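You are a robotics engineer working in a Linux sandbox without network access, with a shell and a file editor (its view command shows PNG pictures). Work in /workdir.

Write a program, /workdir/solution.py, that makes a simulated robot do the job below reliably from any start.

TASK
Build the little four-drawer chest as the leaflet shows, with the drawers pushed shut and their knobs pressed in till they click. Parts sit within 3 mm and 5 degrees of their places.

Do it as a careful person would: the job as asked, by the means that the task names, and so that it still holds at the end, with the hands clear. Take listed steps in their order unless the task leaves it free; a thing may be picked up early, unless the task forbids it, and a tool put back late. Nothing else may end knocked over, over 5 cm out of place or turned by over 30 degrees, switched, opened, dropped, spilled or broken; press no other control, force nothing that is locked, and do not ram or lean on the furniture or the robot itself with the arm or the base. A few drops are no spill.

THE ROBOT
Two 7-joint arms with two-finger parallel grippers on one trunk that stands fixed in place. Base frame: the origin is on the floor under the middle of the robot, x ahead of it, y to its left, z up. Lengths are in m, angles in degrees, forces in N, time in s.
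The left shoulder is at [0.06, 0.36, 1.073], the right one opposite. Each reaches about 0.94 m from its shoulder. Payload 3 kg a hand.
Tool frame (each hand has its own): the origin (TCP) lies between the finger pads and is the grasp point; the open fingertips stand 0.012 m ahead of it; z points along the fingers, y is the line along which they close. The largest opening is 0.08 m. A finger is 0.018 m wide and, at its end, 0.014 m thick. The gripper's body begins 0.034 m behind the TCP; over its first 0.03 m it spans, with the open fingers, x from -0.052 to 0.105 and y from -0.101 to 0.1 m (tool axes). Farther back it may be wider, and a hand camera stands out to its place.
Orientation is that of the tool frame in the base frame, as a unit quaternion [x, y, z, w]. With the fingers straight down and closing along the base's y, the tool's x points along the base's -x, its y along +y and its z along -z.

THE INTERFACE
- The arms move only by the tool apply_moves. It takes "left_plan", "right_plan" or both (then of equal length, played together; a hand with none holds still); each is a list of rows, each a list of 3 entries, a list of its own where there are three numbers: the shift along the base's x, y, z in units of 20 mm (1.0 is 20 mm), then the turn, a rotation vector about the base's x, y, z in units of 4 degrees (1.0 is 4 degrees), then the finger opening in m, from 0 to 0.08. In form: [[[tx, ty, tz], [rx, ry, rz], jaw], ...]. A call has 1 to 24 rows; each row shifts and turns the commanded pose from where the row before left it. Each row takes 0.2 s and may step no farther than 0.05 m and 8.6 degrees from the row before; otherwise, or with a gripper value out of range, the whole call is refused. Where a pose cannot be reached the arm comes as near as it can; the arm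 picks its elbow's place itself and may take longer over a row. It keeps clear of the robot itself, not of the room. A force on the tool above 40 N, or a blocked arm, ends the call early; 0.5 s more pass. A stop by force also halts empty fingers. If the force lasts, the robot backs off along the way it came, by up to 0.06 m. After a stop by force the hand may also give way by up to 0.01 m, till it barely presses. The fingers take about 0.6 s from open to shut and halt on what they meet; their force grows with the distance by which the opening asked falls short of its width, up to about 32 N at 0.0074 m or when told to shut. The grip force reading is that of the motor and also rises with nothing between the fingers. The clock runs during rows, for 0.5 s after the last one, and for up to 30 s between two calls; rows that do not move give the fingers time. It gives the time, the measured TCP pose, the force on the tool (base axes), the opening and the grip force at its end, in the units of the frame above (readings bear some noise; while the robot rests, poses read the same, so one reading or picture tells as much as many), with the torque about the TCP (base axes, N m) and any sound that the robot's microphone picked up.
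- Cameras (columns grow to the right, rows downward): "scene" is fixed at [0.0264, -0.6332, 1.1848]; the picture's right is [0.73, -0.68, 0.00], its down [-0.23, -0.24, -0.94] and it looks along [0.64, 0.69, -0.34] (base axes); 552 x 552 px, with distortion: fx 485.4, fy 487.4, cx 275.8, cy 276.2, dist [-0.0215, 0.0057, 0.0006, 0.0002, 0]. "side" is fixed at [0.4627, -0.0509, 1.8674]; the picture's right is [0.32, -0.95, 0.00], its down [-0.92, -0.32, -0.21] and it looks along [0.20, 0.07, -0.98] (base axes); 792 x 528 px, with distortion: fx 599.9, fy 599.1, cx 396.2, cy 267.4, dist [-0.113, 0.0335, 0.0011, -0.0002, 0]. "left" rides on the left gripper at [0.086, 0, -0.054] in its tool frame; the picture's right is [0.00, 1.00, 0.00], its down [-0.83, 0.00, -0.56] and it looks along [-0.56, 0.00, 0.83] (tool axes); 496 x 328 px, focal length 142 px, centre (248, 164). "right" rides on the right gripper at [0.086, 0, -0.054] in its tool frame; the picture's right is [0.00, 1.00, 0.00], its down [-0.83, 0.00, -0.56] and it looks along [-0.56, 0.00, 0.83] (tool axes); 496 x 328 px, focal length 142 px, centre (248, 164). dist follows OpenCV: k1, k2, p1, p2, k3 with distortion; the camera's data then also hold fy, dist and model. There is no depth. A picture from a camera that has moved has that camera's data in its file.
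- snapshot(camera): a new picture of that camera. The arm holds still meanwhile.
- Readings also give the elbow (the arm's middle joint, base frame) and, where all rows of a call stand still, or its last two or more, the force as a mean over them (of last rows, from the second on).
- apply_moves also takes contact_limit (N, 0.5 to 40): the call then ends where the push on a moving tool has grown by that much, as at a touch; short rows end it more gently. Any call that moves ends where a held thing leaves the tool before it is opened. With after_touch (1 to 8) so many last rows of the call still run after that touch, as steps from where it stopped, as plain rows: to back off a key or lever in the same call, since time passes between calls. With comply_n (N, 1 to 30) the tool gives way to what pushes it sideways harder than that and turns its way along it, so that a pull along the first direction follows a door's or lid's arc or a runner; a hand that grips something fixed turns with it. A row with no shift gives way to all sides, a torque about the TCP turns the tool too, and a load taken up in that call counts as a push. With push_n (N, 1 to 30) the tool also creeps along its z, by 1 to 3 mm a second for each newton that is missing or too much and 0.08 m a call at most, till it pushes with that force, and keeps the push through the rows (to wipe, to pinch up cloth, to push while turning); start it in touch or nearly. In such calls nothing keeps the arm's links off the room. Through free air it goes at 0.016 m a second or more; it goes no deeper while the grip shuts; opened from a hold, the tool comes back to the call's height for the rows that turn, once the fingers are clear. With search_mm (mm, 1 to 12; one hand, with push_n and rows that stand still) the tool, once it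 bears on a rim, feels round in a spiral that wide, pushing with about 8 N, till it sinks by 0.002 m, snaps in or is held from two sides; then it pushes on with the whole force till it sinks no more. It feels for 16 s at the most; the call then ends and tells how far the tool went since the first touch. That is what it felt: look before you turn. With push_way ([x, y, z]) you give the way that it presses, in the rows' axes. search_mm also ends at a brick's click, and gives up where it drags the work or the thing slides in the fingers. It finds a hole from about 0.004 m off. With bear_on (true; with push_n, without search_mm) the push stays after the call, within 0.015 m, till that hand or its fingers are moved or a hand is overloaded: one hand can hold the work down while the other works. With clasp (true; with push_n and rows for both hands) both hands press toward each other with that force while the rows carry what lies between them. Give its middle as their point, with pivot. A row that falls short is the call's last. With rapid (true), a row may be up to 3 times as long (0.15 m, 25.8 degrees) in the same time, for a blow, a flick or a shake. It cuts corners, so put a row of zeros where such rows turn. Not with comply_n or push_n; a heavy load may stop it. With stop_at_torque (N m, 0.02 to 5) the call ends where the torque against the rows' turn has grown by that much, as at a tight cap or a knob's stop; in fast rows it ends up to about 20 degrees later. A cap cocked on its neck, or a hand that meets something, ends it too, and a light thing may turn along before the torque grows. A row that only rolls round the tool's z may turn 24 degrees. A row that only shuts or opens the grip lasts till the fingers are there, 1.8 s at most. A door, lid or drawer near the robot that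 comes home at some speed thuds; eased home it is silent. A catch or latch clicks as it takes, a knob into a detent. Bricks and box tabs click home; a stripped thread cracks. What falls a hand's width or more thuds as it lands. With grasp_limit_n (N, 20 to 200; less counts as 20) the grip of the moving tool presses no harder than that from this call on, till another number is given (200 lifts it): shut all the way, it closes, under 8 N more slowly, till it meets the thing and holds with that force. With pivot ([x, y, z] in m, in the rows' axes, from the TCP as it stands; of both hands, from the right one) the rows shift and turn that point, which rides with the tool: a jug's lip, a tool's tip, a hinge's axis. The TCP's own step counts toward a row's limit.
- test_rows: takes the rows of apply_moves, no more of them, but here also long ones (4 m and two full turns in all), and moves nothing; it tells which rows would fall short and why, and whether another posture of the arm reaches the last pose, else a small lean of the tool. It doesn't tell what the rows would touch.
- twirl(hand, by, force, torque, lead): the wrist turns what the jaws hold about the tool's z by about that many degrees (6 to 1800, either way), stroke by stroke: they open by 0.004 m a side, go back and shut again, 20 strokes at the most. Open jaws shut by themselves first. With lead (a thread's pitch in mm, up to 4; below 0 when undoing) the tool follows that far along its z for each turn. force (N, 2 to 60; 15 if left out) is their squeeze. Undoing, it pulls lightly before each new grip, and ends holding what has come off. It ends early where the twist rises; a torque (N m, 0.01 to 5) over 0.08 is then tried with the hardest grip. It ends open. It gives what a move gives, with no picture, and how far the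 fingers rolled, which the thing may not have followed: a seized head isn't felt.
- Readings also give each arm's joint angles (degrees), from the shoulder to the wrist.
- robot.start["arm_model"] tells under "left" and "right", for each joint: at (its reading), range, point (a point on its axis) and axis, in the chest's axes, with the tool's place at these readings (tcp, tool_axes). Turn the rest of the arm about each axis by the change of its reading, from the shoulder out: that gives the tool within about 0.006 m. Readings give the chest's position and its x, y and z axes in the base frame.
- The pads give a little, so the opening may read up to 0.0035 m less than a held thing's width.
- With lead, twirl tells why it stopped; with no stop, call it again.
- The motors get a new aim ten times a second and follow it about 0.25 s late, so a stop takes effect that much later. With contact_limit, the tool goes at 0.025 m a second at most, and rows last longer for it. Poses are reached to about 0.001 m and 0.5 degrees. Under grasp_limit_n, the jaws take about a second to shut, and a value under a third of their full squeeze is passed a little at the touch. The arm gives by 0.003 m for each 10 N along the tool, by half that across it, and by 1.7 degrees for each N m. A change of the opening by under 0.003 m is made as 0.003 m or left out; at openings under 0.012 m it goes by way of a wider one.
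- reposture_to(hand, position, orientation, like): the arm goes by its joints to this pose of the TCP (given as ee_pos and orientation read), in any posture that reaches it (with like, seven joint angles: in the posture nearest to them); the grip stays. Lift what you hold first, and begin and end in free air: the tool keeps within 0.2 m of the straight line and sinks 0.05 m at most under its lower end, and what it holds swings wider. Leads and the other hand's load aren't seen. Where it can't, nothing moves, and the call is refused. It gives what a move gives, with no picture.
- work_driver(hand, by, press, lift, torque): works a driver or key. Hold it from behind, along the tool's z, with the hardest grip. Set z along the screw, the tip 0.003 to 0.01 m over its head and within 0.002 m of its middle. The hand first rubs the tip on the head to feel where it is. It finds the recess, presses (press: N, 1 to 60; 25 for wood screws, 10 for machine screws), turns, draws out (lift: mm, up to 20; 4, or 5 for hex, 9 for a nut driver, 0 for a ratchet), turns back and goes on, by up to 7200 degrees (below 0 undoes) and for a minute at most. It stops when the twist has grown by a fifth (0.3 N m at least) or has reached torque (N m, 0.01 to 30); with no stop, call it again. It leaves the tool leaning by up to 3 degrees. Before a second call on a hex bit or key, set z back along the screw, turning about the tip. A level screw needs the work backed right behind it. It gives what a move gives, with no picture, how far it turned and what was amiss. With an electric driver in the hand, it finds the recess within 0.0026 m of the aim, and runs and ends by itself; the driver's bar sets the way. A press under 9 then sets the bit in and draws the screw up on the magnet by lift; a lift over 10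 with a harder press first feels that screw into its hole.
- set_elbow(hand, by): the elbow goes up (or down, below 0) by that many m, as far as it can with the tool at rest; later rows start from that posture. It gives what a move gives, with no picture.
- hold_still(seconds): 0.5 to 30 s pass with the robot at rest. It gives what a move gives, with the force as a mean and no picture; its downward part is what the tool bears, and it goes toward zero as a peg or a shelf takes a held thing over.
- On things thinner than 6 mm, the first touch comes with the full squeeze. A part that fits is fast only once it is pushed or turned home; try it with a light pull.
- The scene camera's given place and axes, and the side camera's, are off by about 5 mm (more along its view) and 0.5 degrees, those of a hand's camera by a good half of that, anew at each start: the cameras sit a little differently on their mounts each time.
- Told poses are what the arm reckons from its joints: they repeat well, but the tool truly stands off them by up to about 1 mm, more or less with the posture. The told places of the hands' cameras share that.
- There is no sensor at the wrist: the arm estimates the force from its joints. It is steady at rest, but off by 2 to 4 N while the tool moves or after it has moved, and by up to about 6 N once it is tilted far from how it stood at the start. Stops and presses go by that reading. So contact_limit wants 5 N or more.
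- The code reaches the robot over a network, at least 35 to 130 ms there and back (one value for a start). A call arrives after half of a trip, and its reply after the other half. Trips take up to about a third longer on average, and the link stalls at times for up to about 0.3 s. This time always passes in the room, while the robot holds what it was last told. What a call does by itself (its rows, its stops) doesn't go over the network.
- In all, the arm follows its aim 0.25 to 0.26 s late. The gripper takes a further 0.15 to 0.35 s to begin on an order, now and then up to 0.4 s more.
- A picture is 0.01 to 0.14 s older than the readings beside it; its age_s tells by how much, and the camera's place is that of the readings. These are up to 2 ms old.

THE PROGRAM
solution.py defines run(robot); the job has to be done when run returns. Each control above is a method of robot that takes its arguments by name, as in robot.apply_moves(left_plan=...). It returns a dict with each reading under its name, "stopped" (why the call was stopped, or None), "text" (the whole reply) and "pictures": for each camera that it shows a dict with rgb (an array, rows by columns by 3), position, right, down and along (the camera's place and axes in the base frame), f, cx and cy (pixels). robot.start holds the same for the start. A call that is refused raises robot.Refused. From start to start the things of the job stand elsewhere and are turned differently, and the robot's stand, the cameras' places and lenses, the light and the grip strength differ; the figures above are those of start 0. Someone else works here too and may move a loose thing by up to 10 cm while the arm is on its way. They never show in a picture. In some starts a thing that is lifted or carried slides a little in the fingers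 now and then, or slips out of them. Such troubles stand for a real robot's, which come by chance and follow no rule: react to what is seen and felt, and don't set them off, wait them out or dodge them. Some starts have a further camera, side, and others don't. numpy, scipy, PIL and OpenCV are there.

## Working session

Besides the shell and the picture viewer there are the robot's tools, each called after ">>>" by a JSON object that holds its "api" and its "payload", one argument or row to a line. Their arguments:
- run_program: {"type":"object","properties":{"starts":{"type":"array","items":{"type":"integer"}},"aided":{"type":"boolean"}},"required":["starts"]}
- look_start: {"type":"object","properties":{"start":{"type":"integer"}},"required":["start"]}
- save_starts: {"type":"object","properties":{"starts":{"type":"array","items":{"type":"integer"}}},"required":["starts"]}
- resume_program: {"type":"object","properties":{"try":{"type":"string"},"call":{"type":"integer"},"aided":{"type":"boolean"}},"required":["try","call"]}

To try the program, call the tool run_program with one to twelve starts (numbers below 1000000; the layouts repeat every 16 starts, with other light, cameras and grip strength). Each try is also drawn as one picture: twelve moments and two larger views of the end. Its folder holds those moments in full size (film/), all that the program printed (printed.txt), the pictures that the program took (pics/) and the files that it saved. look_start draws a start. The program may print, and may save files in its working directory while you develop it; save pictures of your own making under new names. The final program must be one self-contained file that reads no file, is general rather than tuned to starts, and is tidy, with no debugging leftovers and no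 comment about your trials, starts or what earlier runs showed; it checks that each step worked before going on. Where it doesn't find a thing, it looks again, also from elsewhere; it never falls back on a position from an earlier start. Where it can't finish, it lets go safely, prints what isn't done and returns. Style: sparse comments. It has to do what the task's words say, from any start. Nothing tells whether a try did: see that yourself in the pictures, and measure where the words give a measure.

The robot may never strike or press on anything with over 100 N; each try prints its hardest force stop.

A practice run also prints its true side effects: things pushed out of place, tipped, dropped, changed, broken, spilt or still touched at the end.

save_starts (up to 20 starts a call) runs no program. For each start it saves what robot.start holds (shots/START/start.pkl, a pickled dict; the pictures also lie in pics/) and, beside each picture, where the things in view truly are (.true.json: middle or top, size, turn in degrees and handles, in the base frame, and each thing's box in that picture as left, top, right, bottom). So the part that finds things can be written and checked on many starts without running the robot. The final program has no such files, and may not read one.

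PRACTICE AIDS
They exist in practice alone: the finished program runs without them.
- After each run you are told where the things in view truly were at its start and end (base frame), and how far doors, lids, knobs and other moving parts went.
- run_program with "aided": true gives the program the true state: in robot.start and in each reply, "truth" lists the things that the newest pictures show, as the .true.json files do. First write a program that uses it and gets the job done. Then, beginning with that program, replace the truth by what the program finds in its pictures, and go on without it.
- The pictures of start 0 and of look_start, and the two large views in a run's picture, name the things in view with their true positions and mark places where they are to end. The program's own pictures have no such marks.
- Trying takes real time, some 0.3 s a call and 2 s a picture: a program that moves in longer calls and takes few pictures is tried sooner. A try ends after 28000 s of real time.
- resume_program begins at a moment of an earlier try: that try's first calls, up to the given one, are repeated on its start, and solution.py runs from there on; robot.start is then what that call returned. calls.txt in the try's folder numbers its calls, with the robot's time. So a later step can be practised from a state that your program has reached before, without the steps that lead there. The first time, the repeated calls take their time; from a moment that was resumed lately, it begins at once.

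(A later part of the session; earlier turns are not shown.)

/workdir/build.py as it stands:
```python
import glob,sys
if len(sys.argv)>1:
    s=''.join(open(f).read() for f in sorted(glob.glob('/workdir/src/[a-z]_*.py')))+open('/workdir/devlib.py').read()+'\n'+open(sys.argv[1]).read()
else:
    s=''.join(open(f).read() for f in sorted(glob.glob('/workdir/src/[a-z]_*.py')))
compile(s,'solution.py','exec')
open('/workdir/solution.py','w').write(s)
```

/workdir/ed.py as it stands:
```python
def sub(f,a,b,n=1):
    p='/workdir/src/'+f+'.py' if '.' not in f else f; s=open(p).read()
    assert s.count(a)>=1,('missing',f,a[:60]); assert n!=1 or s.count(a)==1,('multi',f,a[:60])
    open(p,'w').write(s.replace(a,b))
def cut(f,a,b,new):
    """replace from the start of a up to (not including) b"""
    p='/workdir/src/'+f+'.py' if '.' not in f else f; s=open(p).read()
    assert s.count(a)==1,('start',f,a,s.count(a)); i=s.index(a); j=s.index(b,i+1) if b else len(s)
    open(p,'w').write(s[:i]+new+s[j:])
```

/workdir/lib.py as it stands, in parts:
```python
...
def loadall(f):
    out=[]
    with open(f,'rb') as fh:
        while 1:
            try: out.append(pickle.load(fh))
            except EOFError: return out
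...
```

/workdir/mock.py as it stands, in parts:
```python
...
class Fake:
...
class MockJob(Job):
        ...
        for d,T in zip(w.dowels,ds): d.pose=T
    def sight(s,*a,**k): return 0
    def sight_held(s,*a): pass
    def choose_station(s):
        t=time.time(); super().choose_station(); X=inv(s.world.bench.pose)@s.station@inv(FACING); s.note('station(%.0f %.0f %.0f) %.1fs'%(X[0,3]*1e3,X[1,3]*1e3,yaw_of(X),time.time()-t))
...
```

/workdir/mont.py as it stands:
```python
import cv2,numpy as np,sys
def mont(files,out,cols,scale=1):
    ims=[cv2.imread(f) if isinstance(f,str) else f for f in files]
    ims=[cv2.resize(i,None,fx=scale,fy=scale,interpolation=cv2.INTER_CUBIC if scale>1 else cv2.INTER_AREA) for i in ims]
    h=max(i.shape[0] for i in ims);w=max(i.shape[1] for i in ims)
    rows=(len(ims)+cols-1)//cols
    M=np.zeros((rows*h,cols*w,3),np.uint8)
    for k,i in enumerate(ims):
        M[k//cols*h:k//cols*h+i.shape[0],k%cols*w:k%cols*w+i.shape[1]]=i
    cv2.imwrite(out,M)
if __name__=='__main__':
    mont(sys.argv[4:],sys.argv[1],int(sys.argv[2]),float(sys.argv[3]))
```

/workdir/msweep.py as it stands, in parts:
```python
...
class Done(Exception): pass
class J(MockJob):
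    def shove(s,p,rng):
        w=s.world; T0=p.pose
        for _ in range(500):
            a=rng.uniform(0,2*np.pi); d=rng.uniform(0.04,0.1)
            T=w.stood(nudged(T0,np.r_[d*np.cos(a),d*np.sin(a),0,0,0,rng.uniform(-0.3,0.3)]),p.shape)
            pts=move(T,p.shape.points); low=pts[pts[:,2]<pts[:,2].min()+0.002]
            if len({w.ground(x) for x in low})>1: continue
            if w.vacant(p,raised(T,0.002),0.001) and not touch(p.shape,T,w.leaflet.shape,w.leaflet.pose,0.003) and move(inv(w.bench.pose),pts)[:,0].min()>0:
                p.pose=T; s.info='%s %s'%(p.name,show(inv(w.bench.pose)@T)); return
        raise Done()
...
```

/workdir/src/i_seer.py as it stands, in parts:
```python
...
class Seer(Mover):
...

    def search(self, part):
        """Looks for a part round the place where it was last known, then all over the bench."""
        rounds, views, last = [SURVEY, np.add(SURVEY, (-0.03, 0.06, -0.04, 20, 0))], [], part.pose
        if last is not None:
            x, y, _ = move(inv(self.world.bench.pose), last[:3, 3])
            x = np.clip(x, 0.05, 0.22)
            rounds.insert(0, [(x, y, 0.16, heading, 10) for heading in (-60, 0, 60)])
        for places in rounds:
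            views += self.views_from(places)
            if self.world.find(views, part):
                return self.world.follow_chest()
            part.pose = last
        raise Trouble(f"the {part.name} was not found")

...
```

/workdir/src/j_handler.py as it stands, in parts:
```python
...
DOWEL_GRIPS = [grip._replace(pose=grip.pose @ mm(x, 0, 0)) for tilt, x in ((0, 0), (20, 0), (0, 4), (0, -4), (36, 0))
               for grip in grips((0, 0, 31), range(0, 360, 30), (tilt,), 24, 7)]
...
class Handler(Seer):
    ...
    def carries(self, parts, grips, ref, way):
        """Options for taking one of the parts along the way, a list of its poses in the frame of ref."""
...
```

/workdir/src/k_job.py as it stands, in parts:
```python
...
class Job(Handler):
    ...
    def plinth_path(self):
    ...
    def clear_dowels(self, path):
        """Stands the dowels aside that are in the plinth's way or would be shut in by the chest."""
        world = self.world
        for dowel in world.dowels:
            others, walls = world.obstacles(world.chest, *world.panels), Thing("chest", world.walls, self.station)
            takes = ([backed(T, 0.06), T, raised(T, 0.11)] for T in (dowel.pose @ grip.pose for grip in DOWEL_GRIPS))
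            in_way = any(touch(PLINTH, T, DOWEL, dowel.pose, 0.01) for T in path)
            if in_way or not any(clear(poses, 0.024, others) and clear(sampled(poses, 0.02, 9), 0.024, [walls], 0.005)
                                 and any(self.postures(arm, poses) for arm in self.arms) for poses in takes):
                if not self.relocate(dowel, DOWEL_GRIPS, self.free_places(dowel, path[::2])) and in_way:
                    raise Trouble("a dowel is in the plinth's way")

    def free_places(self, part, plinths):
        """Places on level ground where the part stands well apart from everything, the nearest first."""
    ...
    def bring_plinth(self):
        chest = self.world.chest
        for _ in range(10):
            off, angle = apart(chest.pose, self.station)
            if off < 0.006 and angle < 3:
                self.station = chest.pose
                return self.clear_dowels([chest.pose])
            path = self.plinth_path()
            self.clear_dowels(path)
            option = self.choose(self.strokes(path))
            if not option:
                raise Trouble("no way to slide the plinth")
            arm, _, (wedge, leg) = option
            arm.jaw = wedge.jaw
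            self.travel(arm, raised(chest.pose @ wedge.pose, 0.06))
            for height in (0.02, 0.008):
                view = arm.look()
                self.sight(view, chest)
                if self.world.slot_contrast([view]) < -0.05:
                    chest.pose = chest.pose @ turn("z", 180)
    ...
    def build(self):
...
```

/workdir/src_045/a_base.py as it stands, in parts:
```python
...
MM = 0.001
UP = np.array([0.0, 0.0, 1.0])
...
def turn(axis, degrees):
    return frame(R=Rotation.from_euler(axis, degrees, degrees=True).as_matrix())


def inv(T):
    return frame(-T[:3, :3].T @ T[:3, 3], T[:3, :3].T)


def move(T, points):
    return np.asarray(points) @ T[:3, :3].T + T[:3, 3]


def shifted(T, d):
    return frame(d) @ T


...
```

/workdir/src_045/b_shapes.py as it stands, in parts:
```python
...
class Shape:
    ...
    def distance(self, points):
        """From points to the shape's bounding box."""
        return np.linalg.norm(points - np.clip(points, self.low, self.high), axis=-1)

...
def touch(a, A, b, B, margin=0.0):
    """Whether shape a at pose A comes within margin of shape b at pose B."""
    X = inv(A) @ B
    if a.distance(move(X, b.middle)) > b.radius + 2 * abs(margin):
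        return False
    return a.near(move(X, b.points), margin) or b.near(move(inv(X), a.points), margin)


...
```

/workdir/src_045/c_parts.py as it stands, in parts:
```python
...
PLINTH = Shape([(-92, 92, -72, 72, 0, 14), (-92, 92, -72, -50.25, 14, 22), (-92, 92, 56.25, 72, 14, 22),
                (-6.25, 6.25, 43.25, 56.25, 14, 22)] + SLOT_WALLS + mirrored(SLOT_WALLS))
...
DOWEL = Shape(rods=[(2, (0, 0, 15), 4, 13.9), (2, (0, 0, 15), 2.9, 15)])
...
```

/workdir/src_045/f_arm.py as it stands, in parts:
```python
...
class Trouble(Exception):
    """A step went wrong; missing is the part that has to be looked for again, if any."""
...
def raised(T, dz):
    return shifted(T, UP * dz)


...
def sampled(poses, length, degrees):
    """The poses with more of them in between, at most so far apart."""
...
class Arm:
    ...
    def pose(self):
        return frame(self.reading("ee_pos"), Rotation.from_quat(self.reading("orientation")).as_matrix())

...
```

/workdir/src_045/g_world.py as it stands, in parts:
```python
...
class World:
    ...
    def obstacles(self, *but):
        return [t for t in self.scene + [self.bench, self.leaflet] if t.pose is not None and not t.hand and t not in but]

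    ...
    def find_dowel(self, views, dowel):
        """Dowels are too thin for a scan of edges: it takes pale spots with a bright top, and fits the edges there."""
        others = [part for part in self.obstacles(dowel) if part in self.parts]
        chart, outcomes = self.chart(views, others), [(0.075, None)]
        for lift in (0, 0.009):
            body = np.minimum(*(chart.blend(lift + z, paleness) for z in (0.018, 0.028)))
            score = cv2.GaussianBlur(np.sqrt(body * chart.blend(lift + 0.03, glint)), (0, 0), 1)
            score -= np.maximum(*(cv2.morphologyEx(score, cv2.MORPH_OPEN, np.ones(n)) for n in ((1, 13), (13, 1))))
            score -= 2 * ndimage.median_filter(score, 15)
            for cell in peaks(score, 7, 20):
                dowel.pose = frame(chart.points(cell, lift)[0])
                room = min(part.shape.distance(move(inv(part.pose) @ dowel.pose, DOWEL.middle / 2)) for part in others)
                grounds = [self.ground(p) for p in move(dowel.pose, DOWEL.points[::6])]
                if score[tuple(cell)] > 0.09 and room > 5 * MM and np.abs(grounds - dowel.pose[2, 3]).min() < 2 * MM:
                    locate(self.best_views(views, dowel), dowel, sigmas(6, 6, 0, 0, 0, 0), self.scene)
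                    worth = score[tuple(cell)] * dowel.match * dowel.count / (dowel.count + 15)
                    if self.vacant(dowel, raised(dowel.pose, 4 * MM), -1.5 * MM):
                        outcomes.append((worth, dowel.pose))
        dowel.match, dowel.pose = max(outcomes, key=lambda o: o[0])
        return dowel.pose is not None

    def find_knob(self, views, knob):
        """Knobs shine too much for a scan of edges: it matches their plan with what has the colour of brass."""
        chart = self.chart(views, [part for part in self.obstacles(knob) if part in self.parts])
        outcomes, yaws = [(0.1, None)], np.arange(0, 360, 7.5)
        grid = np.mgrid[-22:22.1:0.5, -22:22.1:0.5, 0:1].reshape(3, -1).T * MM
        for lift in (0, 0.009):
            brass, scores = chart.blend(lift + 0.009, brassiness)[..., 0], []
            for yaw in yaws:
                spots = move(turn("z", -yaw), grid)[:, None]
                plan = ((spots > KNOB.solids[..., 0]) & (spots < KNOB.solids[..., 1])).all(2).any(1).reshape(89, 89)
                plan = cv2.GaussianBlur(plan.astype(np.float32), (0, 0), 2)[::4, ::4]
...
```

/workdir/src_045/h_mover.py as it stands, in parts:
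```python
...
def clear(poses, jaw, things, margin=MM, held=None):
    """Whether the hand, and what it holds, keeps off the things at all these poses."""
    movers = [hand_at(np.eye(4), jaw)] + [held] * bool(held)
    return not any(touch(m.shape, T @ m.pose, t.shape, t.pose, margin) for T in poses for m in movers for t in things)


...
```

```bash
cd /workdir && cat > /tmp/a.py <<'E'
import sys; sys.path.insert(0,'/workdir')
src=open('/workdir/msweep.py').read().split('for seed in')[0]; sys.argv=['','plinth']
exec(src)
_c=Job.clear_dowels
def c(s,path):
    try: _c(s,path)
    except Trouble:
        w=s.world; B=inv(w.bench.pose)
        for d in w.dowels:
            fp=s.free_places(d,path[::2])
            print('\n dowel',np.round((B@d.pose)[:3,3]*1e3),'to plinth',PLINTH.distance(move(inv(w.chest.pose),d.pose[:3,3]+0.01*UP)).round(4),'inway',any(touch(PLINTH, T, DOWEL, d.pose, 0.01) for T in path),'places',[np.round((B@T)[:2,3]*1e3) for T in fp[:3]],len(fp),
               'grips',sum(clear([d.pose@g.pose],g.jaw,w.obstacles()) for g in DOWEL_GRIPS), 'opts',len(list(s.carries([d],DOWEL_GRIPS,w.bench,[B@X for X in (raised(fp[0],.015),fp[0])]))) if fp else None)
        raise Done()
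Job.clear_dowels=c
for seed in (8,12,25,30,35,45,59,67,91):
    f=Fake(seed%16); j=J(f); j.n=seed%16; j.rng=np.random.default_rng(seed); j.info=''
    try: j.build()
    except Done: pass
E
python3 /tmp/a.py | cut -c1-220
```

```text
station(135 19 0) 0.2s 
 dowel [176. 131.   9.] to plinth 0.0318 inway False places [array([167., 212.]), array([  35., -160.]), array([ 143., -196.])] 8 grips 5 opts 0

 dowel [96. 24.  0.] to plinth 0.0068 inway True places [array([  35., -160.]), array([155., 212.]), array([ 131., -196.])] 8 grips 0 opts 0
station(135 22 0) 0.2s 
 dowel [293. 108.   0.] to plinth 0.0138 inway True places [array([179., 212.]), array([191., 392.]), array([ 155., -184.])] 8 grips 4 opts 0

 dowel [175. 161.   9.] to plinth 0.0536 inway False places [array([179., 212.]), array([179., 392.]), array([  47., -160.])] 8 grips 0 opts 0
station(135 21 0) 0.2s 
 dowel [195. 153.   9.] to plinth 0.0796 inway False places [array([191., 212.]), array([191., 392.]), array([ 155., -184.])] 8 grips 0 opts 0

 dowel [102. -17.   0.] to plinth 0.0059 inway True places [array([  47., -160.]), array([ 155., -184.]), array([  35., -184.])] 8 grips 0 opts 0
station(135 21 0) 0.2s R:dowe t0 down 
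 dowel [  47. -160.    0.] to plinth 0.1259 inway False places [array([  47., -160.]), array([  35., -184.]), array([  47., -208.])] 8 grips 58 opts 108

 dowel [116. 109.   0.] to plinth 0.0238 inway True places [array([ 155., -196.]), array([  47., -208.]), array([  35., -232.])] 8 grips 0 opts 0
station(135 22 0) 0.1s 
 dowel [190. 192.   9.] to plinth 0.0813 inway False places [array([ 155., -184.]), array([  47., -160.]), array([  35., -184.])] 8 grips 2 opts 0

 dowel [129. 103.   0.] to plinth 0.0065 inway True places [array([  47., -160.]), array([ 155., -184.]), array([  35., -184.])] 8 grips 0 opts 0
station(135 23 0) 0.2s 
 dowel [103.  -2.   0.] to plinth 0.0051 inway True places [array([  47., -148.]), array([  35., -172.]), array([ 155., -184.])] 8 grips 0 opts 0

 dowel [99. 29.  0.] to plinth 0.0096 inway True places [array([  47., -148.]), array([  35., -172.]), array([ 155., -184.])] 8 grips 0 opts 0
station(135 20 0) 0.2s 
 dowel [126.  56.   0.] to plinth 0.0057 inway True places [array([167., 212.]), array([  47., -160.]), array([ 155., -184.])] 8 grips 0 opts 0

 dowel [168. 161.   9.] to plinth 0.0842 inway False places [array([167., 212.]), array([167., 392.]), array([  47., -160.])] 8 grips 0 opts 0
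station(135 22 0) 0.1s 
 dowel [190. 192.   9.] to plinth 0.0888 inway False places [array([ 155., -184.]), array([  47., -160.]), array([  35., -184.])] 8 grips 2 opts 0

 dowel [129. 103.   0.] to plinth 0.0163 inway True places [array([  47., -160.]), array([ 155., -184.]), array([  35., -184.])] 8 grips 1 opts 0
station(135 20 0) 0.2s 
 dowel [126.  56.   0.] to plinth 0.0106 inway True places [array([167., 212.]), array([  47., -160.]), array([ 155., -184.])] 8 grips 0 opts 0

 dowel [168. 161.   9.] to plinth 0.0982 inway False places [array([167., 212.]), array([167., 392.]), array([  47., -160.])] 8 grips 0 opts 0
```

```bash
cd /workdir && cat > /tmp/e.py <<'E'
import sys; sys.path.insert(0,'/workdir')
from ed import *
sub('k_job','''        """Stands the dowels aside that are in the plinth's way or would be shut in by the chest."""''','''        """Stands dowels aside that are in the plinth's way or would be shut in; returns one that stays in its way."""''')
sub('k_job','''                    raise Trouble("a dowel is in the plinth's way")
''','''                    return dowel

    def path_away(self, dowel):
        """A short slide of the plinth that gives the fingers room at a dowel."""
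        start, things = self.world.chest.pose, self.world.obstacles(self.world.chest, self.world.bench)
        ends = [shifted(start, move(turn("z", heading), (0.03, 0, 0))) for heading in range(0, 360, 30)]
        for end in sorted(ends, key=lambda T: -PLINTH.distance(move(inv(T), dowel.pose[:3, 3]))):
            path = sampled([start, end], 0.005, 5)
            if not any(touch(PLINTH, T, t.shape, t.pose, MM) for T in path[1:] for t in things):
                return path
        raise Trouble("a dowel is in the plinth's way")
''')
sub('k_job','''                return self.clear_dowels([chest.pose])
            path = self.plinth_path()
            self.clear_dowels(path)
''','''                self.clear_dowels([chest.pose])
                return
            path = self.plinth_path()
            if dowel := self.clear_dowels(path):
                path = self.path_away(dowel)
''')
E
python3 /tmp/e.py; export OMP_NUM_THREADS=1; time ( (for s in 8 12 25 30 35 45 59 67 91; do python3 msweep.py plinth $s $((s+1)); done > /tmp/s0.txt 2>&1; python3 msweep.py dowel 0 32 >> /tmp/s0.txt 2>&1 ) & python3 msweep.py top 0 48 > /tmp/s1.txt 2>&1; wait ); cat /tmp/s0.txt /tmp/s1.txt | grep -v done| cut -c1-250
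```

```text
Traceback (most recent call last):
  File "/workdir/msweep.py", line 30, in <module>
    try: j.build()
         ~~~~~~~^^
  File "<string>", line 2059, in build
  File "/workdir/msweep.py", line 26, in attempt
    super().attempt(step,*a)
    ~~~~~~~~~~~~~~~^^^^^^^^^
  File "<string>", line 2030, in attempt
  File "<string>", line 2047, in recover
  File "<string>", line 1351, in search
  File "<string>", line 1066, in find
  File "<string>", line 1027, in find_dowel
  File "<string>", line 1027, in <genexpr>
  File "<string>", line 519, in blend
  File "<string>", line 506, in laid
AttributeError: 'NoneType' object has no attribute 'camera'
real	5m40.220s
user	6m57.640s
sys	0m0.555s
```

```bash
cd /workdir; cat /tmp/s0.txt /tmp/s1.txt | cut -c1-200 | grep -v "^ "; python3 - <<'E'
import re
s=open('/workdir/mock.py').read()
if 'def search' not in s:
    s=s.replace("    def sight(s,*a,**k): return 0\n","    def sight(s,*a,**k): return 0\n    def search(s,p): pass\n")
    open('/workdir/mock.py','w').write(s)
E
grep -n "path_away" src/k_job.py
```

```text
plinth done
plinth done
plinth done
plinth done
plinth done
plinth done
plinth done
plinth done
plinth done
Traceback (most recent call last):
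AttributeError: 'NoneType' object has no attribute 'camera'
top done
110:    def path_away(self, dowel):
165:                path = self.path_away(dowel)
```

```bash
cd /workdir && export OMP_NUM_THREADS=1; time ( python3 msweep.py dowel 0 40 > /tmp/s0.txt 2>&1 & python3 msweep.py drawer 0 28 > /tmp/s1.txt 2>&1; wait ); cat /tmp/s0.txt /tmp/s1.txt | cut -c1-250
```

```text
4 FAIL no way to fit the dowel dowel [108.67 131.64   9.  ] r[  0.     0.   -14.41] | ['no way to fit the dowel'] 
6 FAIL no way to fit the dowel dowel [354.72 108.39   0.  ] r[0.   0.   5.99] | ['no way to fit the dowel'] 
11 FAIL no way to fit the dowel dowel [104.25 -83.32   0.  ] r[  0.     0.   -14.77] | ['no way to fit the dowel'] 
20 FAIL no way to fit the dowel dowel [161.1  150.08   9.  ] r[0.   0.   0.78] | ['no way to fit the dowel'] 
26 FAIL no way to fit the dowel dowel [216.16 107.01   0.  ] r[0.   0.   4.62] | ['no way to fit the dowel'] 
dowel done
11 FAIL no way to take a drawer drawer [294.25 -86.76   0.  ] r[   0.      0.   -104.77] | ['no way to take a drawer'] 
14 FAIL no way to take a drawer drawer [247.53 -90.55   0.  ] r[  0.    0.  -73.8] | ['no way to take a drawer'] 
23 FAIL no way to take a drawer drawer [ 274.94 -103.33    0.  ] r[  0.     0.   -95.27] | ['no way to take a drawer'] 
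27 FAIL no way to take a drawer drawer [262.15 -89.58   0.  ] r[   0.      0.   -105.55] | ['no way to take a drawer'] 
drawer done
real	4m55.601s
user	9m19.527s
sys	0m0.236s
```

```bash
cd /workdir && cat > /tmp/a.py <<'E'
import glob,re,sys
sys.path.insert(0,'/workdir')
from lib import *
n=0
for d in sorted(glob.glob('runs/0[2-9]*')):
    try: ev=loadall(d+'/events.pkl')
    except Exception: continue
    n+=1
    # truth displacement of loose things between consecutive events without them being handled
    seen=set(); L=open(d+'/trace.txt').read().split('\n'); t=0
    for i,l in enumerate(L):
        if l and l[0]!='#': t=float(l.split()[0])
        m=re.match(r'# sight v(\d+) (.*) m([\d.]+) \[(.*?)\].*TRUE\[(.*)\]',l)
        if m:
            off=np.array(m[5].split(),float); p=np.array(m[4].split(),float)
            if np.linalg.norm(off[:2])>20 and m[2] not in seen and 'slipped' not in ' '.join(L[max(0,i-25):i]):
                seen.add(m[2]); print(d[5:],'t%.0f'%t,m[2],p.round(),'->',off.round())
print(n)
E
python3 /tmp/a.py
```

```text
024_start0 t597 plinth [699.  53. 739.] -> [-12.  18.   1.]
025_start0 t522 drawer [ 782. -121.  748.] -> [ -4. -52.   1.]
026_start12 t268 dowel [ 893. -521.  740.] -> [-304.  312.    0.]
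026_start2 t690 top [813. 328. 748.] -> [-53.  43.   1.]
026_start7 t278 dowel [ 942. -420.  740.] -> [-185.  588.  -11.]
027_start2 t364 top [815. 331. 749.] -> [-28.  36.   0.]
027_start7 t493 drawer [ 831. -339.  749.] -> [ 1. 89.  0.]
030_start19 t400 top [834. 362. 748.] -> [-41. -10.   0.]
033_start29 t172 plinth [860.  53. 739.] -> [-52.  14.   1.]
040_start42 t669 drawer [ 752. -140.  748.] -> [ 29.  -0. -13.]
040_start42 t923 knob [ 656. -142.  758.] -> [  1. -74.   0.]
043_start58 t604 drawer [781. -70. 749.] -> [-57. -36.   0.]
044_start39 t1641 knob [ 704. -190.  765.] -> [75. 12. -8.]
044_start46 t233 plinth [680.  17. 745.] -> [ 51. -17.  -5.]
045_start55 t138 plinth [826.  45. 739.] -> [ 54. -12.   1.]
43
```

```bash
cd /workdir && sed -i 's/            if len({w.ground(x) for x in low})>1: continue/            if len({w.ground(x) for x in low})>1 or abs(T[2,3]-T0[2,3])>0.003: continue/' msweep.py && python3 build.py x0.py && rm -rf src_046 && cp -r src src_046 && export OMP_NUM_THREADS=1 && (nohup sh -c "python3 msweep.py drawer 0 48; python3 msweep.py knob 0 48" > /tmp/s1.txt 2>&1 &)
```

```text
(no output)
```

>>> {"api": "run_program", "payload": {
  "starts": [55,56,61,57],
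  "aided": true
}}

```text
start 55: the program ran to its end; ended at 737 s after 580 calls; force stops 0; side effects: none; picture: runs/046_start55/film.png
truly, at the start (base frame, m): chest plinth middle [0.825, 0.044, 0.751], turned -88.0 degrees; left side panel middle [0.68, 0.422, 0.801], turned -90.0 degrees; right side panel middle [0.68, 0.298, 0.801], turned -90.0 degrees; middle panel middle [0.677, 0.36, 0.801], turned -90.0 degrees; back panel middle [0.692, 0.22, 0.797], turned 0.0 degrees; dowel middle [0.774, 0.16, 0.755], turned 43.0 degrees; dowel middle [0.686, 0.199, 0.764], turned -132.0 degrees; chest top middle [0.872, 0.327, 0.768], turned 174.0 degrees; small drawer middle [0.832, -0.121, 0.771], turned -90.0 degrees; small drawer middle [0.832, -0.194, 0.771], turned -90.0 degrees; small drawer middle [0.832, -0.267, 0.771], turned -90.0 degrees; small drawer middle [0.832, -0.34, 0.771], turned -90.0 degrees; drawer knob middle [0.706, -0.12, 0.758], turned -90.0 degrees; drawer knob middle [0.706, -0.193, 0.758], turned -90.0 degrees; drawer knob middle [0.706, -0.266, 0.758], turned -90.0 degrees; drawer knob middle [0.706, -0.339, 0.758], turned -90.0 degrees
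truly, at the end (base frame, m): chest plinth middle [0.73, 0.075, 0.751], turned -90.0 degrees; left side panel middle [0.733, 0.139, 0.806], turned -90.0 degrees; right side panel middle [0.733, 0.01, 0.806], turned -90.0 degrees; middle panel middle [0.727, 0.075, 0.806], turned -90.0 degrees; back panel middle [0.778, 0.075, 0.81], turned -90.0 degrees; dowel middle [0.73, 0.141, 0.859], turned -146.0 degrees; dowel middle [0.73, 0.008, 0.859], turned -34.0 degrees; chest top middle [0.73, 0.075, 0.877], turned -90.0 degrees; small drawer middle [0.728, 0.109, 0.784], turned -90.0 degrees; small drawer middle [0.728, 0.042, 0.784], turned -90.0 degrees; small drawer middle [0.727, 0.109, 0.835], turned -90.0 degrees; small drawer middle [0.727, 0.041, 0.835], turned -90.0 degrees; drawer knob middle [0.675, 0.109, 0.784], turned -90.0 degrees; drawer knob middle [0.675, 0.042, 0.784], turned -90.0 degrees; drawer knob middle [0.675, 0.109, 0.835], turned -90.0 degrees; drawer knob middle [0.674, 0.041, 0.835], turned -90.0 degrees
_be15 ey66 g_p138 pan172 trouble: the right side panel slipped out of the fingers
pan230 pan262 pan290 dow335 dow381 top409 dra465 473 dra507 515 dra557 566 dra600 607 kno632 kno658 kno684 kno718

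start 56: the program ran to its end; ended at 1123 s after 832 calls; force stops 0; side effects: none; picture: runs/046_start56/film.png
truly, at the start (base frame, m): chest plinth middle [0.821, 0.041, 0.751], turned -98.0 degrees; left side panel middle [0.666, 0.411, 0.801], turned -87.0 degrees; right side panel middle [0.673, 0.287, 0.801], turned -87.0 degrees; middle panel middle [0.666, 0.349, 0.801], turned -87.0 degrees; back panel middle [0.689, 0.21, 0.797], turned 3.0 degrees; dowel middle [0.771, 0.176, 0.764], turned -115.0 degrees; dowel middle [0.691, 0.069, 0.755], turned -103.0 degrees; chest top middle [0.843, 0.35, 0.768], turned -11.0 degrees; small drawer middle [0.818, -0.12, 0.771], turned -89.0 degrees; small drawer middle [0.819, -0.193, 0.771], turned -89.0 degrees; small drawer middle [0.82, -0.266, 0.771], turned -89.0 degrees; small drawer middle [0.821, -0.339, 0.771], turned -89.0 degrees; drawer knob middle [0.692, -0.121, 0.758], turned -89.0 degrees; drawer knob middle [0.693, -0.194, 0.758], turned -89.0 degrees; drawer knob middle [0.694, -0.267, 0.758], turned -89.0 degrees; drawer knob middle [0.695, -0.34, 0.758], turned -89.0 degrees
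truly, at the end (base frame, m): chest plinth middle [0.743, 0.063, 0.751], turned -90.0 degrees; left side panel middle [0.746, 0.127, 0.806], turned -90.0 degrees; right side panel middle [0.745, -0.001, 0.806], turned -90.0 degrees; middle panel middle [0.739, 0.062, 0.806], turned -90.0 degrees; back panel middle [0.79, 0.063, 0.81], turned -90.0 degrees; dowel middle [0.742, -0.004, 0.859], turned -23.0 degrees; dowel middle [0.743, 0.13, 0.859], turned 79.0 degrees; chest top middle [0.742, 0.063, 0.877], turned -90.0 degrees; small drawer middle [0.74, 0.029, 0.835], turned -90.0 degrees; small drawer middle [0.74, 0.096, 0.784], turned -90.0 degrees; small drawer middle [0.74, 0.029, 0.784], turned -90.0 degrees; small drawer middle [0.74, 0.097, 0.835], turned -90.0 degrees; drawer knob middle [0.687, 0.096, 0.784], turned -90.0 degrees; drawer knob middle [0.688, 0.029, 0.784], turned -90.0 degrees; drawer knob middle [0.688, 0.029, 0.835], turned -90.0 degrees; drawer knob middle [0.688, 0.097, 0.835], turned -90.0 degrees
_be16 ey69 g_p164 pan196 pan226 pan257 pan287 dow358 dow449 top477 trouble: the drawer is not where it was
dra587 595 trouble: the drawer slipped out of the fingers
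dra700 710 dra747 755 trouble: the drawer slipped out of the fingers
dra926 934 kno962 kno986 kno1014 kno1103

start 61: the program ran to its end; ended at 867 s after 647 calls; force stops 0; side effects: none; picture: runs/046_start61/film.png
truly, at the start (base frame, m): chest plinth middle [0.859, 0.053, 0.751], turned -10.0 degrees; left side panel middle [0.687, 0.418, 0.801], turned -90.0 degrees; right side panel middle [0.688, 0.294, 0.801], turned -90.0 degrees; middle panel middle [0.684, 0.356, 0.801], turned -90.0 degrees; back panel middle [0.7, 0.216, 0.797], turned 0.0 degrees; dowel middle [0.698, 0.045, 0.755], turned 180.0 degrees; dowel middle [0.694, 0.076, 0.755], turned -47.0 degrees; chest top middle [0.849, 0.362, 0.768], turned -90.0 degrees; small drawer middle [0.833, -0.12, 0.771], turned -91.0 degrees; small drawer middle [0.832, -0.193, 0.771], turned -91.0 degrees; small drawer middle [0.831, -0.266, 0.771], turned -91.0 degrees; small drawer middle [0.83, -0.339, 0.771], turned -91.0 degrees; drawer knob middle [0.708, -0.117, 0.758], turned -91.0 degrees; drawer knob middle [0.707, -0.19, 0.758], turned -91.0 degrees; drawer knob middle [0.706, -0.263, 0.758], turned -91.0 degrees; drawer knob middle [0.705, -0.336, 0.758], turned -91.0 degrees
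truly, at the end (base frame, m): chest plinth middle [0.732, 0.069, 0.751], turned -91.0 degrees; left side panel middle [0.736, 0.133, 0.806], turned -91.0 degrees; right side panel middle [0.734, 0.005, 0.806], turned -91.0 degrees; middle panel middle [0.729, 0.069, 0.806], turned -91.0 degrees; back panel middle [0.779, 0.068, 0.81], turned -91.0 degrees; dowel middle [0.733, 0.136, 0.859], turned -179.0 degrees; chest top middle [0.731, 0.069, 0.877], turned -91.0 degrees; small drawer middle [0.729, 0.036, 0.835], turned -91.0 degrees; small drawer middle [0.729, 0.103, 0.784], turned -91.0 degrees; small drawer middle [0.728, 0.036, 0.784], turned -91.0 degrees; small drawer middle [0.729, 0.103, 0.835], turned -91.0 degrees; drawer knob middle [0.677, 0.104, 0.784], turned -91.0 degrees; drawer knob middle [0.676, 0.037, 0.784], turned -91.0 degrees; drawer knob middle [0.676, 0.037, 0.835], turned -91.0 degrees; drawer knob middle [0.677, 0.104, 0.835], turned -91.0 degrees; net curtain middle [0.501, 0.628, 1.41], its own corners [[0.393, 0.64, 0.91], [0.591, 0.635, 0.904], [0.613, 0.629, 1.905], [0.41, 0.628, 1.912]], 1% lying open
_be15 ey65 g_p191 pan224 pan254 pan287 pan317 dow397 dow454 top490 dra548 556 dra591 599 dra636 644 dra733 740 kno765 kno789 kno819 kno850

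start 57: the program ran to its end; ended at 1223 s after 943 calls; force stops 0; side effects: none; picture: runs/046_start57/film.png
truly, at the start (base frame, m): chest plinth middle [0.828, 0.005, 0.751], turned 176.0 degrees; left side panel middle [0.695, 0.41, 0.801], turned -91.0 degrees; right side panel middle [0.693, 0.286, 0.801], turned -91.0 degrees; middle panel middle [0.691, 0.348, 0.801], turned -91.0 degrees; back panel middle [0.704, 0.208, 0.797], turned -1.0 degrees; dowel middle [0.79, 0.194, 0.764], turned 100.0 degrees; dowel middle [0.697, 0.024, 0.755], turned 153.0 degrees; chest top middle [0.864, 0.335, 0.768], turned -64.0 degrees; small drawer middle [0.832, -0.121, 0.771], turned -90.0 degrees; small drawer middle [0.832, -0.194, 0.771], turned -90.0 degrees; small drawer middle [0.832, -0.267, 0.771], turned -90.0 degrees; small drawer middle [0.832, -0.34, 0.771], turned -90.0 degrees; drawer knob middle [0.706, -0.12, 0.758], turned -90.0 degrees; drawer knob middle [0.706, -0.193, 0.758], turned -90.0 degrees; drawer knob middle [0.706, -0.266, 0.758], turned -90.0 degrees; drawer knob middle [0.706, -0.339, 0.758], turned -90.0 degrees
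truly, at the end (base frame, m): chest plinth middle [0.743, 0.066, 0.751], turned -95.0 degrees; left side panel middle [0.751, 0.129, 0.806], turned -94.0 degrees; right side panel middle [0.741, 0.002, 0.806], turned -95.0 degrees; middle panel middle [0.739, 0.066, 0.806], turned -95.0 degrees; back panel middle [0.79, 0.062, 0.81], turned -95.0 degrees; dowel middle [0.748, 0.132, 0.859], turned 142.0 degrees; chest top middle [0.743, 0.066, 0.877], turned -94.0 degrees; small drawer middle [0.738, 0.033, 0.835], turned -94.0 degrees; small drawer middle [0.738, 0.033, 0.784], turned -95.0 degrees; small drawer middle [0.743, 0.1, 0.835], turned -94.0 degrees; small drawer middle [0.743, 0.099, 0.784], turned -95.0 degrees; drawer knob middle [0.685, 0.037, 0.784], turned -95.0 degrees; drawer knob middle [0.734, -0.183, 0.757], turned 17.0 degrees; drawer knob middle [0.691, 0.104, 0.784], turned -95.0 degrees; drawer knob middle [0.685, 0.037, 0.835], turned -94.0 degrees; net curtain middle [0.501, 0.628, 1.41], its own corners [[0.393, 0.64, 0.91], [0.591, 0.635, 0.904], [0.613, 0.629, 1.905], [0.41, 0.628, 1.912]], 1% lying open
_be15 ey65 g_p163 pan202 pan232 pan264 pan293 dow347 dow429 top472 dra523 531 dra564 571 dra608 615 dra702 712 kno736 trouble: the knob does not click in
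trouble: the knob is not where it was
kno892 kno929 trouble: the knob is not where it was
trouble: the fingers missed the knob
trouble: the fingers missed the knob
trouble: the knob is not where it was
trouble: the knob is not where it was
trouble: the knob is not where it was
Not finished: the knob is not where it was - not fitted: knob
```

```bash
cd /workdir && cat /tmp/s1.txt | cut -c1-200; grep -c leant runs/046*/trace.txt | tr '\n' ' '; python3 tv.py 046_start57 736 1230 | cut -c1-170 | awk 'NR<=150'
```

```text
36 FAIL the right elbow is too near the wall drawer [ 177.26 -233.15    9.  ] r[  0.     0.   -76.45] | ['the right elbow is too near the wall'] 
drawer done
knob done
runs/046_start55/trace.txt:0 runs/046_start56/trace.txt:0 runs/046_start57/trace.txt:0 runs/046_start61/trace.txt:0 # # fit_knob
#S v96 knob m0.65 [704.1 -194.2 757.6] r[-89.7] T[1.9 2.2 0.4]
#S v97 knob m0.73 [704.8 -194.2 757.6] r[-89.8] T[1.2 2.2 0.4]
742.6 r n6 {cl: 6} [693.9 -194.3 768.6] r[179.9 -47 0.5] F[-3.2 1.5 -1.6] w304 
#H v98 knob m0.41 off [-0 0.6 -0.4] r[-0] T[1.9 0.1 0.7]
#S v98 plinth m0.71 [733.4 65.3 739.5] r[-91] T[0.6 -1.3 0.5]
#H v99 knob m0.42 off [-0 0.7 -0.4] r[0] T[1.3 0 1]
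#S v99 plinth m0.61 [733.3 65 739.6] r[-91] T[0.7 -1 0.4]
757.0 r n6 {cl: 6} [656.1 100.9 794.9] r[-179.6 -46.7 -1.4] F[-1 3.1 -2.4] w160 
758.1 r n3 {cl: 6} [660.7 100.4 795.2] r[-179.7 -46.8 -1.5] F[-0.6 2.7 -1.4] w162 TOUCH3
759.2 r n3 {p: 9} [661.2 101 794.5] r[-179.6 -46.5 -1.4] F[-9.5 0.8 0.9] w162 
760.0 r n1 [660.1 100.1 795.2] r[179.5 -46.8 -0.9] F[-1.7 2.9 -1.8] w162 
760.8 r n1 {cl: 6} [658.1 100.6 796.5] r[179.6 -46.8 -0.8] F[-2.9 4.1 -2] w162 
761.9 r n3 {cl: 6} [661.1 100.1 796.1] r[179.7 -46.8 -1] F[-2.9 3 -2.6] w163 TOUCH3
763.1 r n3 {p: 9} [661.6 100.8 796.3] r[-180 -46.8 -1.3] F[-10.1 1 -2.3] w163 
763.9 r n1 [659.5 100 796.2] r[-179.9 -46.9 -1.3] F[-2.2 2.2 -2.9] w163 
764.6 r n1 {cl: 6} [658.4 100.2 793.3] r[-179.9 -46.9 -1.2] F[-2.5 3.1 -2.8] w163 
765.9 r n3 {cl: 6} [662.1 100.4 793] r[-180 -46.8 -1.3] F[-0.4 3.6 -1.5] w163 TOUCH3
767.0 r n3 {p: 9} [662.5 100.8 792.8] r[-179.9 -46.5 -1] F[-9.2 3.1 -1.5] w163 
768.8 r n6 {p: 12} [663.3 101 792] r[-179.9 -46.4 -1.2] F[-11.5 1.7 -3.1] w163 
770.5 r n6 {p: 17} [665.3 102.2 791.7] r[-179.9 -46.2 -1] F[-15.9 2 -4.8] w163 
772.3 r n6 {p: 23} [673.7 102.5 787.5] r[-179.9 -46.1 -0.9] F[-15.2 2.4 -9.5] w163 
#H v100 knob m0.41 off [-0 -0.2 1.2] r[0] T[-3.2 -0.5 1.9]
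#S v100 plinth m0.67 [736.9 66.2 739.4] r[-92.6] T[0.1 -0.2 0.6]
#H v101 knob m0.45 off [-0 -0.2 1.2] r[0] T[-3.3 -0.1 1.7]
#S v101 plinth m0.68 [736.2 66.1 739.9] r[-92.5] T[0.8 -0.1 0.1]
#H v102 knob m0.50 off [-0 -0.2 1.2] r[0] T[-2.8 0.2 1.5]
#S v102 plinth m0.75 [736.4 66.4 739.8] r[-92.5] T[0.6 -0.4 0.2]
780.3 r n6 {cl: 6} [661.8 103.9 793.3] r[180 -46.9 -2.5] F[-1.7 3.7 -2.4] w163 
781.7 r n3 {cl: 6} [671.6 104.3 793.6] r[180 -46.9 -2.5] F[-1.4 3.1 -1.4] w163 TOUCH3
783.5 r n6 {p: 12} [674 104.7 791.5] r[180 -46.6 -2.2] F[-10.9 3 -2.5] w163 
785.2 r n6 {p: 17} [675.4 105 790.6] r[179.9 -46.5 -2.3] F[-16.2 0.4 -2.2] w163 
787.0 r n6 {p: 23} [678.8 106.8 790.7] r[-180 -46.4 -2.4] F[-20 2.6 -2] w163 
#H v103 knob m0.18 off [-0 -0.2 1.2] r[0] T[-5.1 0.3 2.4]
#S v103 plinth m0.69 [738.8 67.3 739.5] r[-93.8] T[0.2 -0.3 0.5]
#H v104 knob m0.22 off [-0 -0.2 1.2] r[0] T[-5 -0 2.8]
#S v104 plinth m0.68 [739.2 67.5 739.4] r[-93.5] T[-0.2 -0.5 0.6]
792.9 r n6 {cl: 6} [663.9 105.8 792.5] r[-179.4 -46.9 -3.9] F[-0.4 2.5 -2.2] w163 
794.2 r n4 {cl: 6} [677.8 105.9 793.5] r[-179.5 -46.8 -3.9] F[-4.4 2.7 -2.9] w163 
796.0 r n6 {p: 12} [678 106.9 793.3] r[-179.6 -46.8 -3.8] F[-11.8 0.7 -1.7] w163 
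797.7 r n6 {p: 17} [678.4 107.2 793.2] r[-179.7 -46.7 -3.6] F[-16 0.4 -0.7] w163 
799.5 r n6 {p: 23} [680.7 108.2 793.1] r[-179.6 -46.6 -3.8] F[-21.6 1.5 -0.9] w163 
# TROUBLE the knob does not click in
#H v105 knob m0.23 off [-0 -0.2 1.2] r[0] T[-5.2 0 2.8]
807.9 r n1 [693.6 -194.3 827.2] r[-179.8 -47 0] F[-1.9 2.6 -3.1] w163 
811.2 r n14 {cl: 5} [693.2 -194.2 771.5] r[-179.8 -46.7 0.4] F[-2.3 1.7 -2] w163 TOUCH13
# TROUBLE the knob is not where it was
#S v106 knob m0.44 [704.8 -194.2 757.6] r[-89.8] T[-4.8 0.2 6.4]
825.7 r n9 [694 -194.2 1059.2] r[-179.9 -46.7 0.3] F[-0.7 3.5 -2.2] w304 
831.6 r repos n0 {hand: right} [694.8 -194.1 1059] r[-179.9 10 119.9] F[2.2 0.3 0.8] w304 
#S v110 plinth m0.74 [739.1 67 739.4] r[-93.8] T[0.9 -0 0.6]
856.0 l n6 [780.7 65 891.5] r[179.8 -0.2 26.4] F[0.1 -0.2 1.4] w000 
857.2 l n3 {cl: 6} [780.7 64.9 884.8] r[179.9 -0.1 26.3] F[-0.8 -2.1 1.6] w000 TOUCH3
858.5 l n4 {p: 26, bear_on: True} [781.9 64.4 884.7] r[179.6 -0.1 26.4] F[-6.8 1 24.4] w000 
859.5 r set_e n0 {hand: right, by: 0.25} [409 -361.4 1090.1] r[179.9 0 -179.9] F[3.1 0.6 1.3] w801 right hand out of reach, approached as far as the a
861.7 r n3 [409.4 -361.7 1060.2] r[179.9 0 -179.8] F[3.2 -0.4 0.7] w801 
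864.8 r repos n0 {hand: right} [647.2 -313.2 1060.5] r[179.7 -47.2 0.8] F[-0.6 1.2 -2.2] w801 
#S v111 knob m0.68 [705.2 -266.8 757.6] r[-89.5] T[0.8 -0.2 0.4]
#S v112 knob m0.54 [705 -267.1 757.5] r[-89.8] T[1 0.1 0.5]
872.0 r n6 {cl: 6} [693.7 -267.3 768] r[180 -47 0.4] F[-1.3 2.8 -1.8] w303 
#H v113 knob m0.51 off [0 0.7 0.1] r[-0] T[0.5 -0.6 0.5]
#S v113 plinth m0.73 [740.9 67.2 739.5] r[-94.3] T[0.1 -0.2 0.5]
#H v114 knob m0.36 off [0 -0 0.1] r[0] T[0.8 -0 0.7]
#S v114 plinth m0.73 [740.8 67.4 739.5] r[-94.2] T[0.2 -0.4 0.5]
887.4 r n6 {cl: 6} [667.7 105.7 793.6] r[180 -46.9 -4.2] F[-0.4 1.6 -2.4] w163 
888.7 r n3 {cl: 6} [677.1 104.9 794.3] r[-179.9 -46.9 -4.3] F[-1.8 3.2 -2] w162 heard: snap | TOUCH3
# # fit_knob
# test r n3 right hand would fall short: row 1, 2, 3 (row 1: the arm would meet the other arm; short by 0.146 m and 0.0 de
# test r n4 right hand would fall short: row 1, 2, 3, 4 (row 1: the arm would meet the other arm; short by 0.146 m and 0.0
# test r n4 right hand would fall short: row 1, 2, 3, 4 (row 1: the arm would meet the other arm; short by 0.146 m and 0.0
# test r n4 right hand would fall short: row 1, 2, 3, 4 (row 1: the arm would meet the other arm; short by 0.146 m and 0.0
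897.0 r n19 [631.1 -125.7 1059.2] r[-179.9 -46.9 -4.3] F[-0.7 3.8 -1.5] w303 
898.7 r repos n0 {hand: right} [646.2 -349.7 1060] r[179.9 -47.1 0.2] F[-2.2 3 -1.5] w303 
#S v115 knob m0.53 [704.7 -337.2 757.6] r[-90] T[1.3 -2.8 0.4]
#S v116 knob m0.73 [704.6 -340 757.6] r[-90.3] T[1.4 0 0.4]
#S v117 knob m0.60 [704.7 -340.2 757.6] r[-90.4] T[1.3 0.2 0.4]
906.3 r n6 {cl: 6} [694.3 -340.3 768.9] r[-180 -47 -0.4] F[-1.2 2.1 -1.7] w303 
#H v118 knob m0.38 off [-0 -0.2 -0.8] r[0] T[1.9 -0.5 0.1]
#S v118 plinth m0.58 [741.2 67.9 739.5] r[-94.4] T[-0.2 -1.9 0.5]
#H v119 knob m0.54 off [-0 0.7 -0.8] r[0] T[0.8 -0.3 0.7]
#S v119 plinth m0.55 [740.8 67.6 739.1] r[-94.3] T[0.2 -1.6 0.9]
#H v120 knob m0.43 off [-0.1 0.4 -0.8] r[0] T[1 0.1 0.9]
#S v120 plinth m0.54 [741 67.1 738.9] r[-94.2] T[0 -1.1 1.1]
#H v121 knob m0.42 off [-0.1 0.3 -0.8] r[0] T[1 -0.4 0.3]
#S v121 plinth m0.63 [741.1 67.2 738.6] r[-94.3] T[-0.1 -1.2 1.4]
922.3 r n1 [634.1 41.3 846] r[-179.6 -46.9 -4.4] F[1 3.2 -1.3] w162 
924.0 r n6 {cl: 6} [661.8 38.8 845.1] r[-179.5 -46.8 -4.6] F[-1.3 1.7 -2.4] w162 
925.5 r n3 {cl: 6} [671.6 38.3 846.1] r[-179.6 -46.9 -4.4] F[-1.1 2.9 -0.4] w162 heard: snap | TOUCH3
# # fit_knob
930.2 r set_e n0 {hand: right, by: 0.25} [626.6 41.8 845.6] r[-179.6 -46.9 -5.1] F[-1 2.2 -1.5] w301 right hand out of reach, approached as far as the
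# TROUBLE the knob is not where it was
#S v122 knob m0.41 [700.2 -191.5 757.6] r[-60.1] T[-0.2 -2.5 6.4]
949.2 r n10 [693.5 -190.9 1059] r[179.6 0.3 -59.9] F[2.7 0.7 0.7] w381 
954.3 r repos n0 {hand: right} [694 -191.1 1059.1] r[179.9 10 119.9] F[3.1 2 -0.6] w381 
#S v126 plinth m0.81 [740.8 66.5 739] r[-94] T[0.2 -0.5 1]
979.1 l n6 [783.4 63.9 891.2] r[179.8 0.1 25.7] F[0.7 -0.3 -0.1] w000 
980.3 l n3 {cl: 6} [783 63.7 884.9] r[179.8 0.1 25.7] F[0.1 0.8 2.9] w000 TOUCH3
981.9 l n4 {p: 26, bear_on: True} [784.3 63.4 884.9] r[179.6 -0.1 25.7] F[-6 2.1 24.3] w000 
982.9 r set_e n0 {hand: right, by: 0.25} [410.1 -360.5 1090.2] r[-179.9 0.2 -179.8] F[2 0.6 2] w801 right hand out of reach, approached as far as the 
#S v127 knob m0.50 [704.1 -190.1 757.6] r[-60.2] T[-4.1 -3.9 6.4]
#S v128 knob m0.47 [700.7 -192.9 757.5] r[-60.3] T[-0.7 -1.1 6.5]
#S v129 knob m0.51 [700.7 -193.2 757.5] r[-60.6] T[-0.7 -0.8 6.5]
1004.6 r n5 {cl: 6} [701.2 -193.5 765.7] r[179.9 0.1 -60.4] F[2.4 1.1 1.5] w384 
# TROUBLE the fingers missed the knob
#S v133 plinth m0.84 [741 66.4 739.5] r[-94.1] T[1 -0.4 0.5]
1037.1 l n6 [782.9 63.1 891.3] r[-179.8 -0.2 26] F[1.6 0.1 1.8] w000 
1038.4 l n3 {cl: 6} [782.8 63 884.7] r[-179.8 -0.1 26] F[0.6 0.3 1.7] w000 TOUCH3
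1039.8 l n4 {p: 26, bear_on: True} [784.1 62.7 884.7] r[179.9 -0.2 25.9] F[-6.9 2.9 25] w000 
#S v134 knob m0.51 [706.1 -193.3 757.6] r[-97.6] T[-2.1 -0.7 6.4]
#S v135 knob m0.63 [696.6 -195.1 757.6] r[-97.4] T[7.4 1.1 6.4]
#S v136 knob m0.57 [696.2 -195.2 757.6] r[-96.9] T[7.8 1.2 6.4]
1054.8 r n6 {cl: 6} [685.6 -194.1 768.5] r[-179.8 -46.9 -7.6] F[0 2.3 -1] w298 
# TROUBLE the fingers missed the knob
1072.1 r n1 [685.8 -193.8 1059.5] r[-179.9 -47 -7.4] F[0.4 4.6 -2.4] w299 
1077.8 r repos n0 {hand: right} [694.1 -194.5 1060.1] r[179.9 10.1 120.1] F[2.2 2.2 -0.1] w299 
#S v140 plinth m0.78 [741.9 66 739.5] r[-94.1] T[1.1 0 0.5]
1101.5 l n6 [783.8 63.6 891.7] r[-180 0.1 25.9] F[1 -0.8 1.4] w000 
1102.9 l n3 {cl: 6} [783.9 63.3 884.7] r[-180 0.1 25.9] F[-0.1 -0.3 0.4] w000 TOUCH3
1104.2 l n4 {p: 26, bear_on: True} [784.4 62.9 884.6] r[179.9 -0.1 25.9] F[-5.9 2.2 24.3] w000 
1105.2 r set_e n0 {hand: right, by: 0.25} [409.2 -360.8 1089.4] r[-179.7 0.1 -179.9] F[3 0.7 0.3] w801 right hand out of reach, approached as far as t
# TROUBLE the knob is not where it was
#S v141 knob m0.43 [732.2 -183.6 757.6] r[-172.6] T[1.8 0.6 -0.6]
1131.1 r n12 [732.5 -183.8 899.6] r[-180 9.9 -120.1] F[0.7 1 -0.7] w801 
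1133.3 r set_e n0 {hand: right, by: 0.25} [732.5 -183.8 900] r[-180 9.9 -120.2] F[2 1.3 0.7] w801 right hand out of reach, approached as far as the ar
#S v145 plinth m0.79 [742.1 66 739.6] r[-94.1] T[0.9 -0 0.4]
1148.7 l n6 [784.1 63 892.4] r[-180 0.1 26.1] F[1.8 -1 1.7] w000 
1150.0 l n3 {cl: 6} [783.8 62.6 884.7] r[-180 0.1 26.1] F[1.3 -0.1 2] w000 TOUCH3
1151.4 l n4 {p: 26, bear_on: True} [785.1 62.5 884.7] r[179.8 0.1 26.1] F[-6 2.1 25.6] w000 
#S v146 knob m0.45 [732.8 -181.4 757.6] r[-172.7] T[1.2 -1.6 -0.6]
#S v147 knob m0.51 [734.7 -181.1 757.6] r[-172.7] T[-0.7 -1.9 -0.6]
# TROUBLE the knob is not where it was
#S v148 knob m0.35 [734.7 -181.1 757.6] r[-172.7] T[-0.7 -1.9 -0.6]
#S v152 plinth m0.76 [742.4 66 739.8] r[-94.2] T[0.6 0 0.2]
1195.7 l n6 [784 63.2 892.6] r[-179.9 -0.1 25.9] F[0 0.8 0.9] w000 
1197.0 l n3 {cl: 6} [784 63 884.7] r[-179.9 -0.1 25.9] F[0.3 1.1 1.4] w000 TOUCH3
1198.4 l n4 {p: 26, bear_on: True} [784.6 62.4 884.7] r[179.8 -0.3 25.9] F[-4.8 3 25.1] w000 
1209.0 l n1 [409.8 359.4 1089.8] r[-179.9 -0.1 179.8] F[-0.3 -0.2 0.5] w000 
1210.0 l set_e n0 {hand: left, by: 0.25} [409.7 359.3 1089.7] r[-179.9 -0.1 179.8] F[-0.1 -0.2 0.7] w000 left hand out of reach, approached as far as 
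#S v153 knob m0.45 [734.6 -184.2 757.6] r[-165.1] T[-0.6 1.2 -0.6]
# TROUBLE the knob is not where it was
#S v154 knob m0.39 [734.6 -184.2 757.6] r[-165.1] T[-0.6 1.2 -0.6]
```

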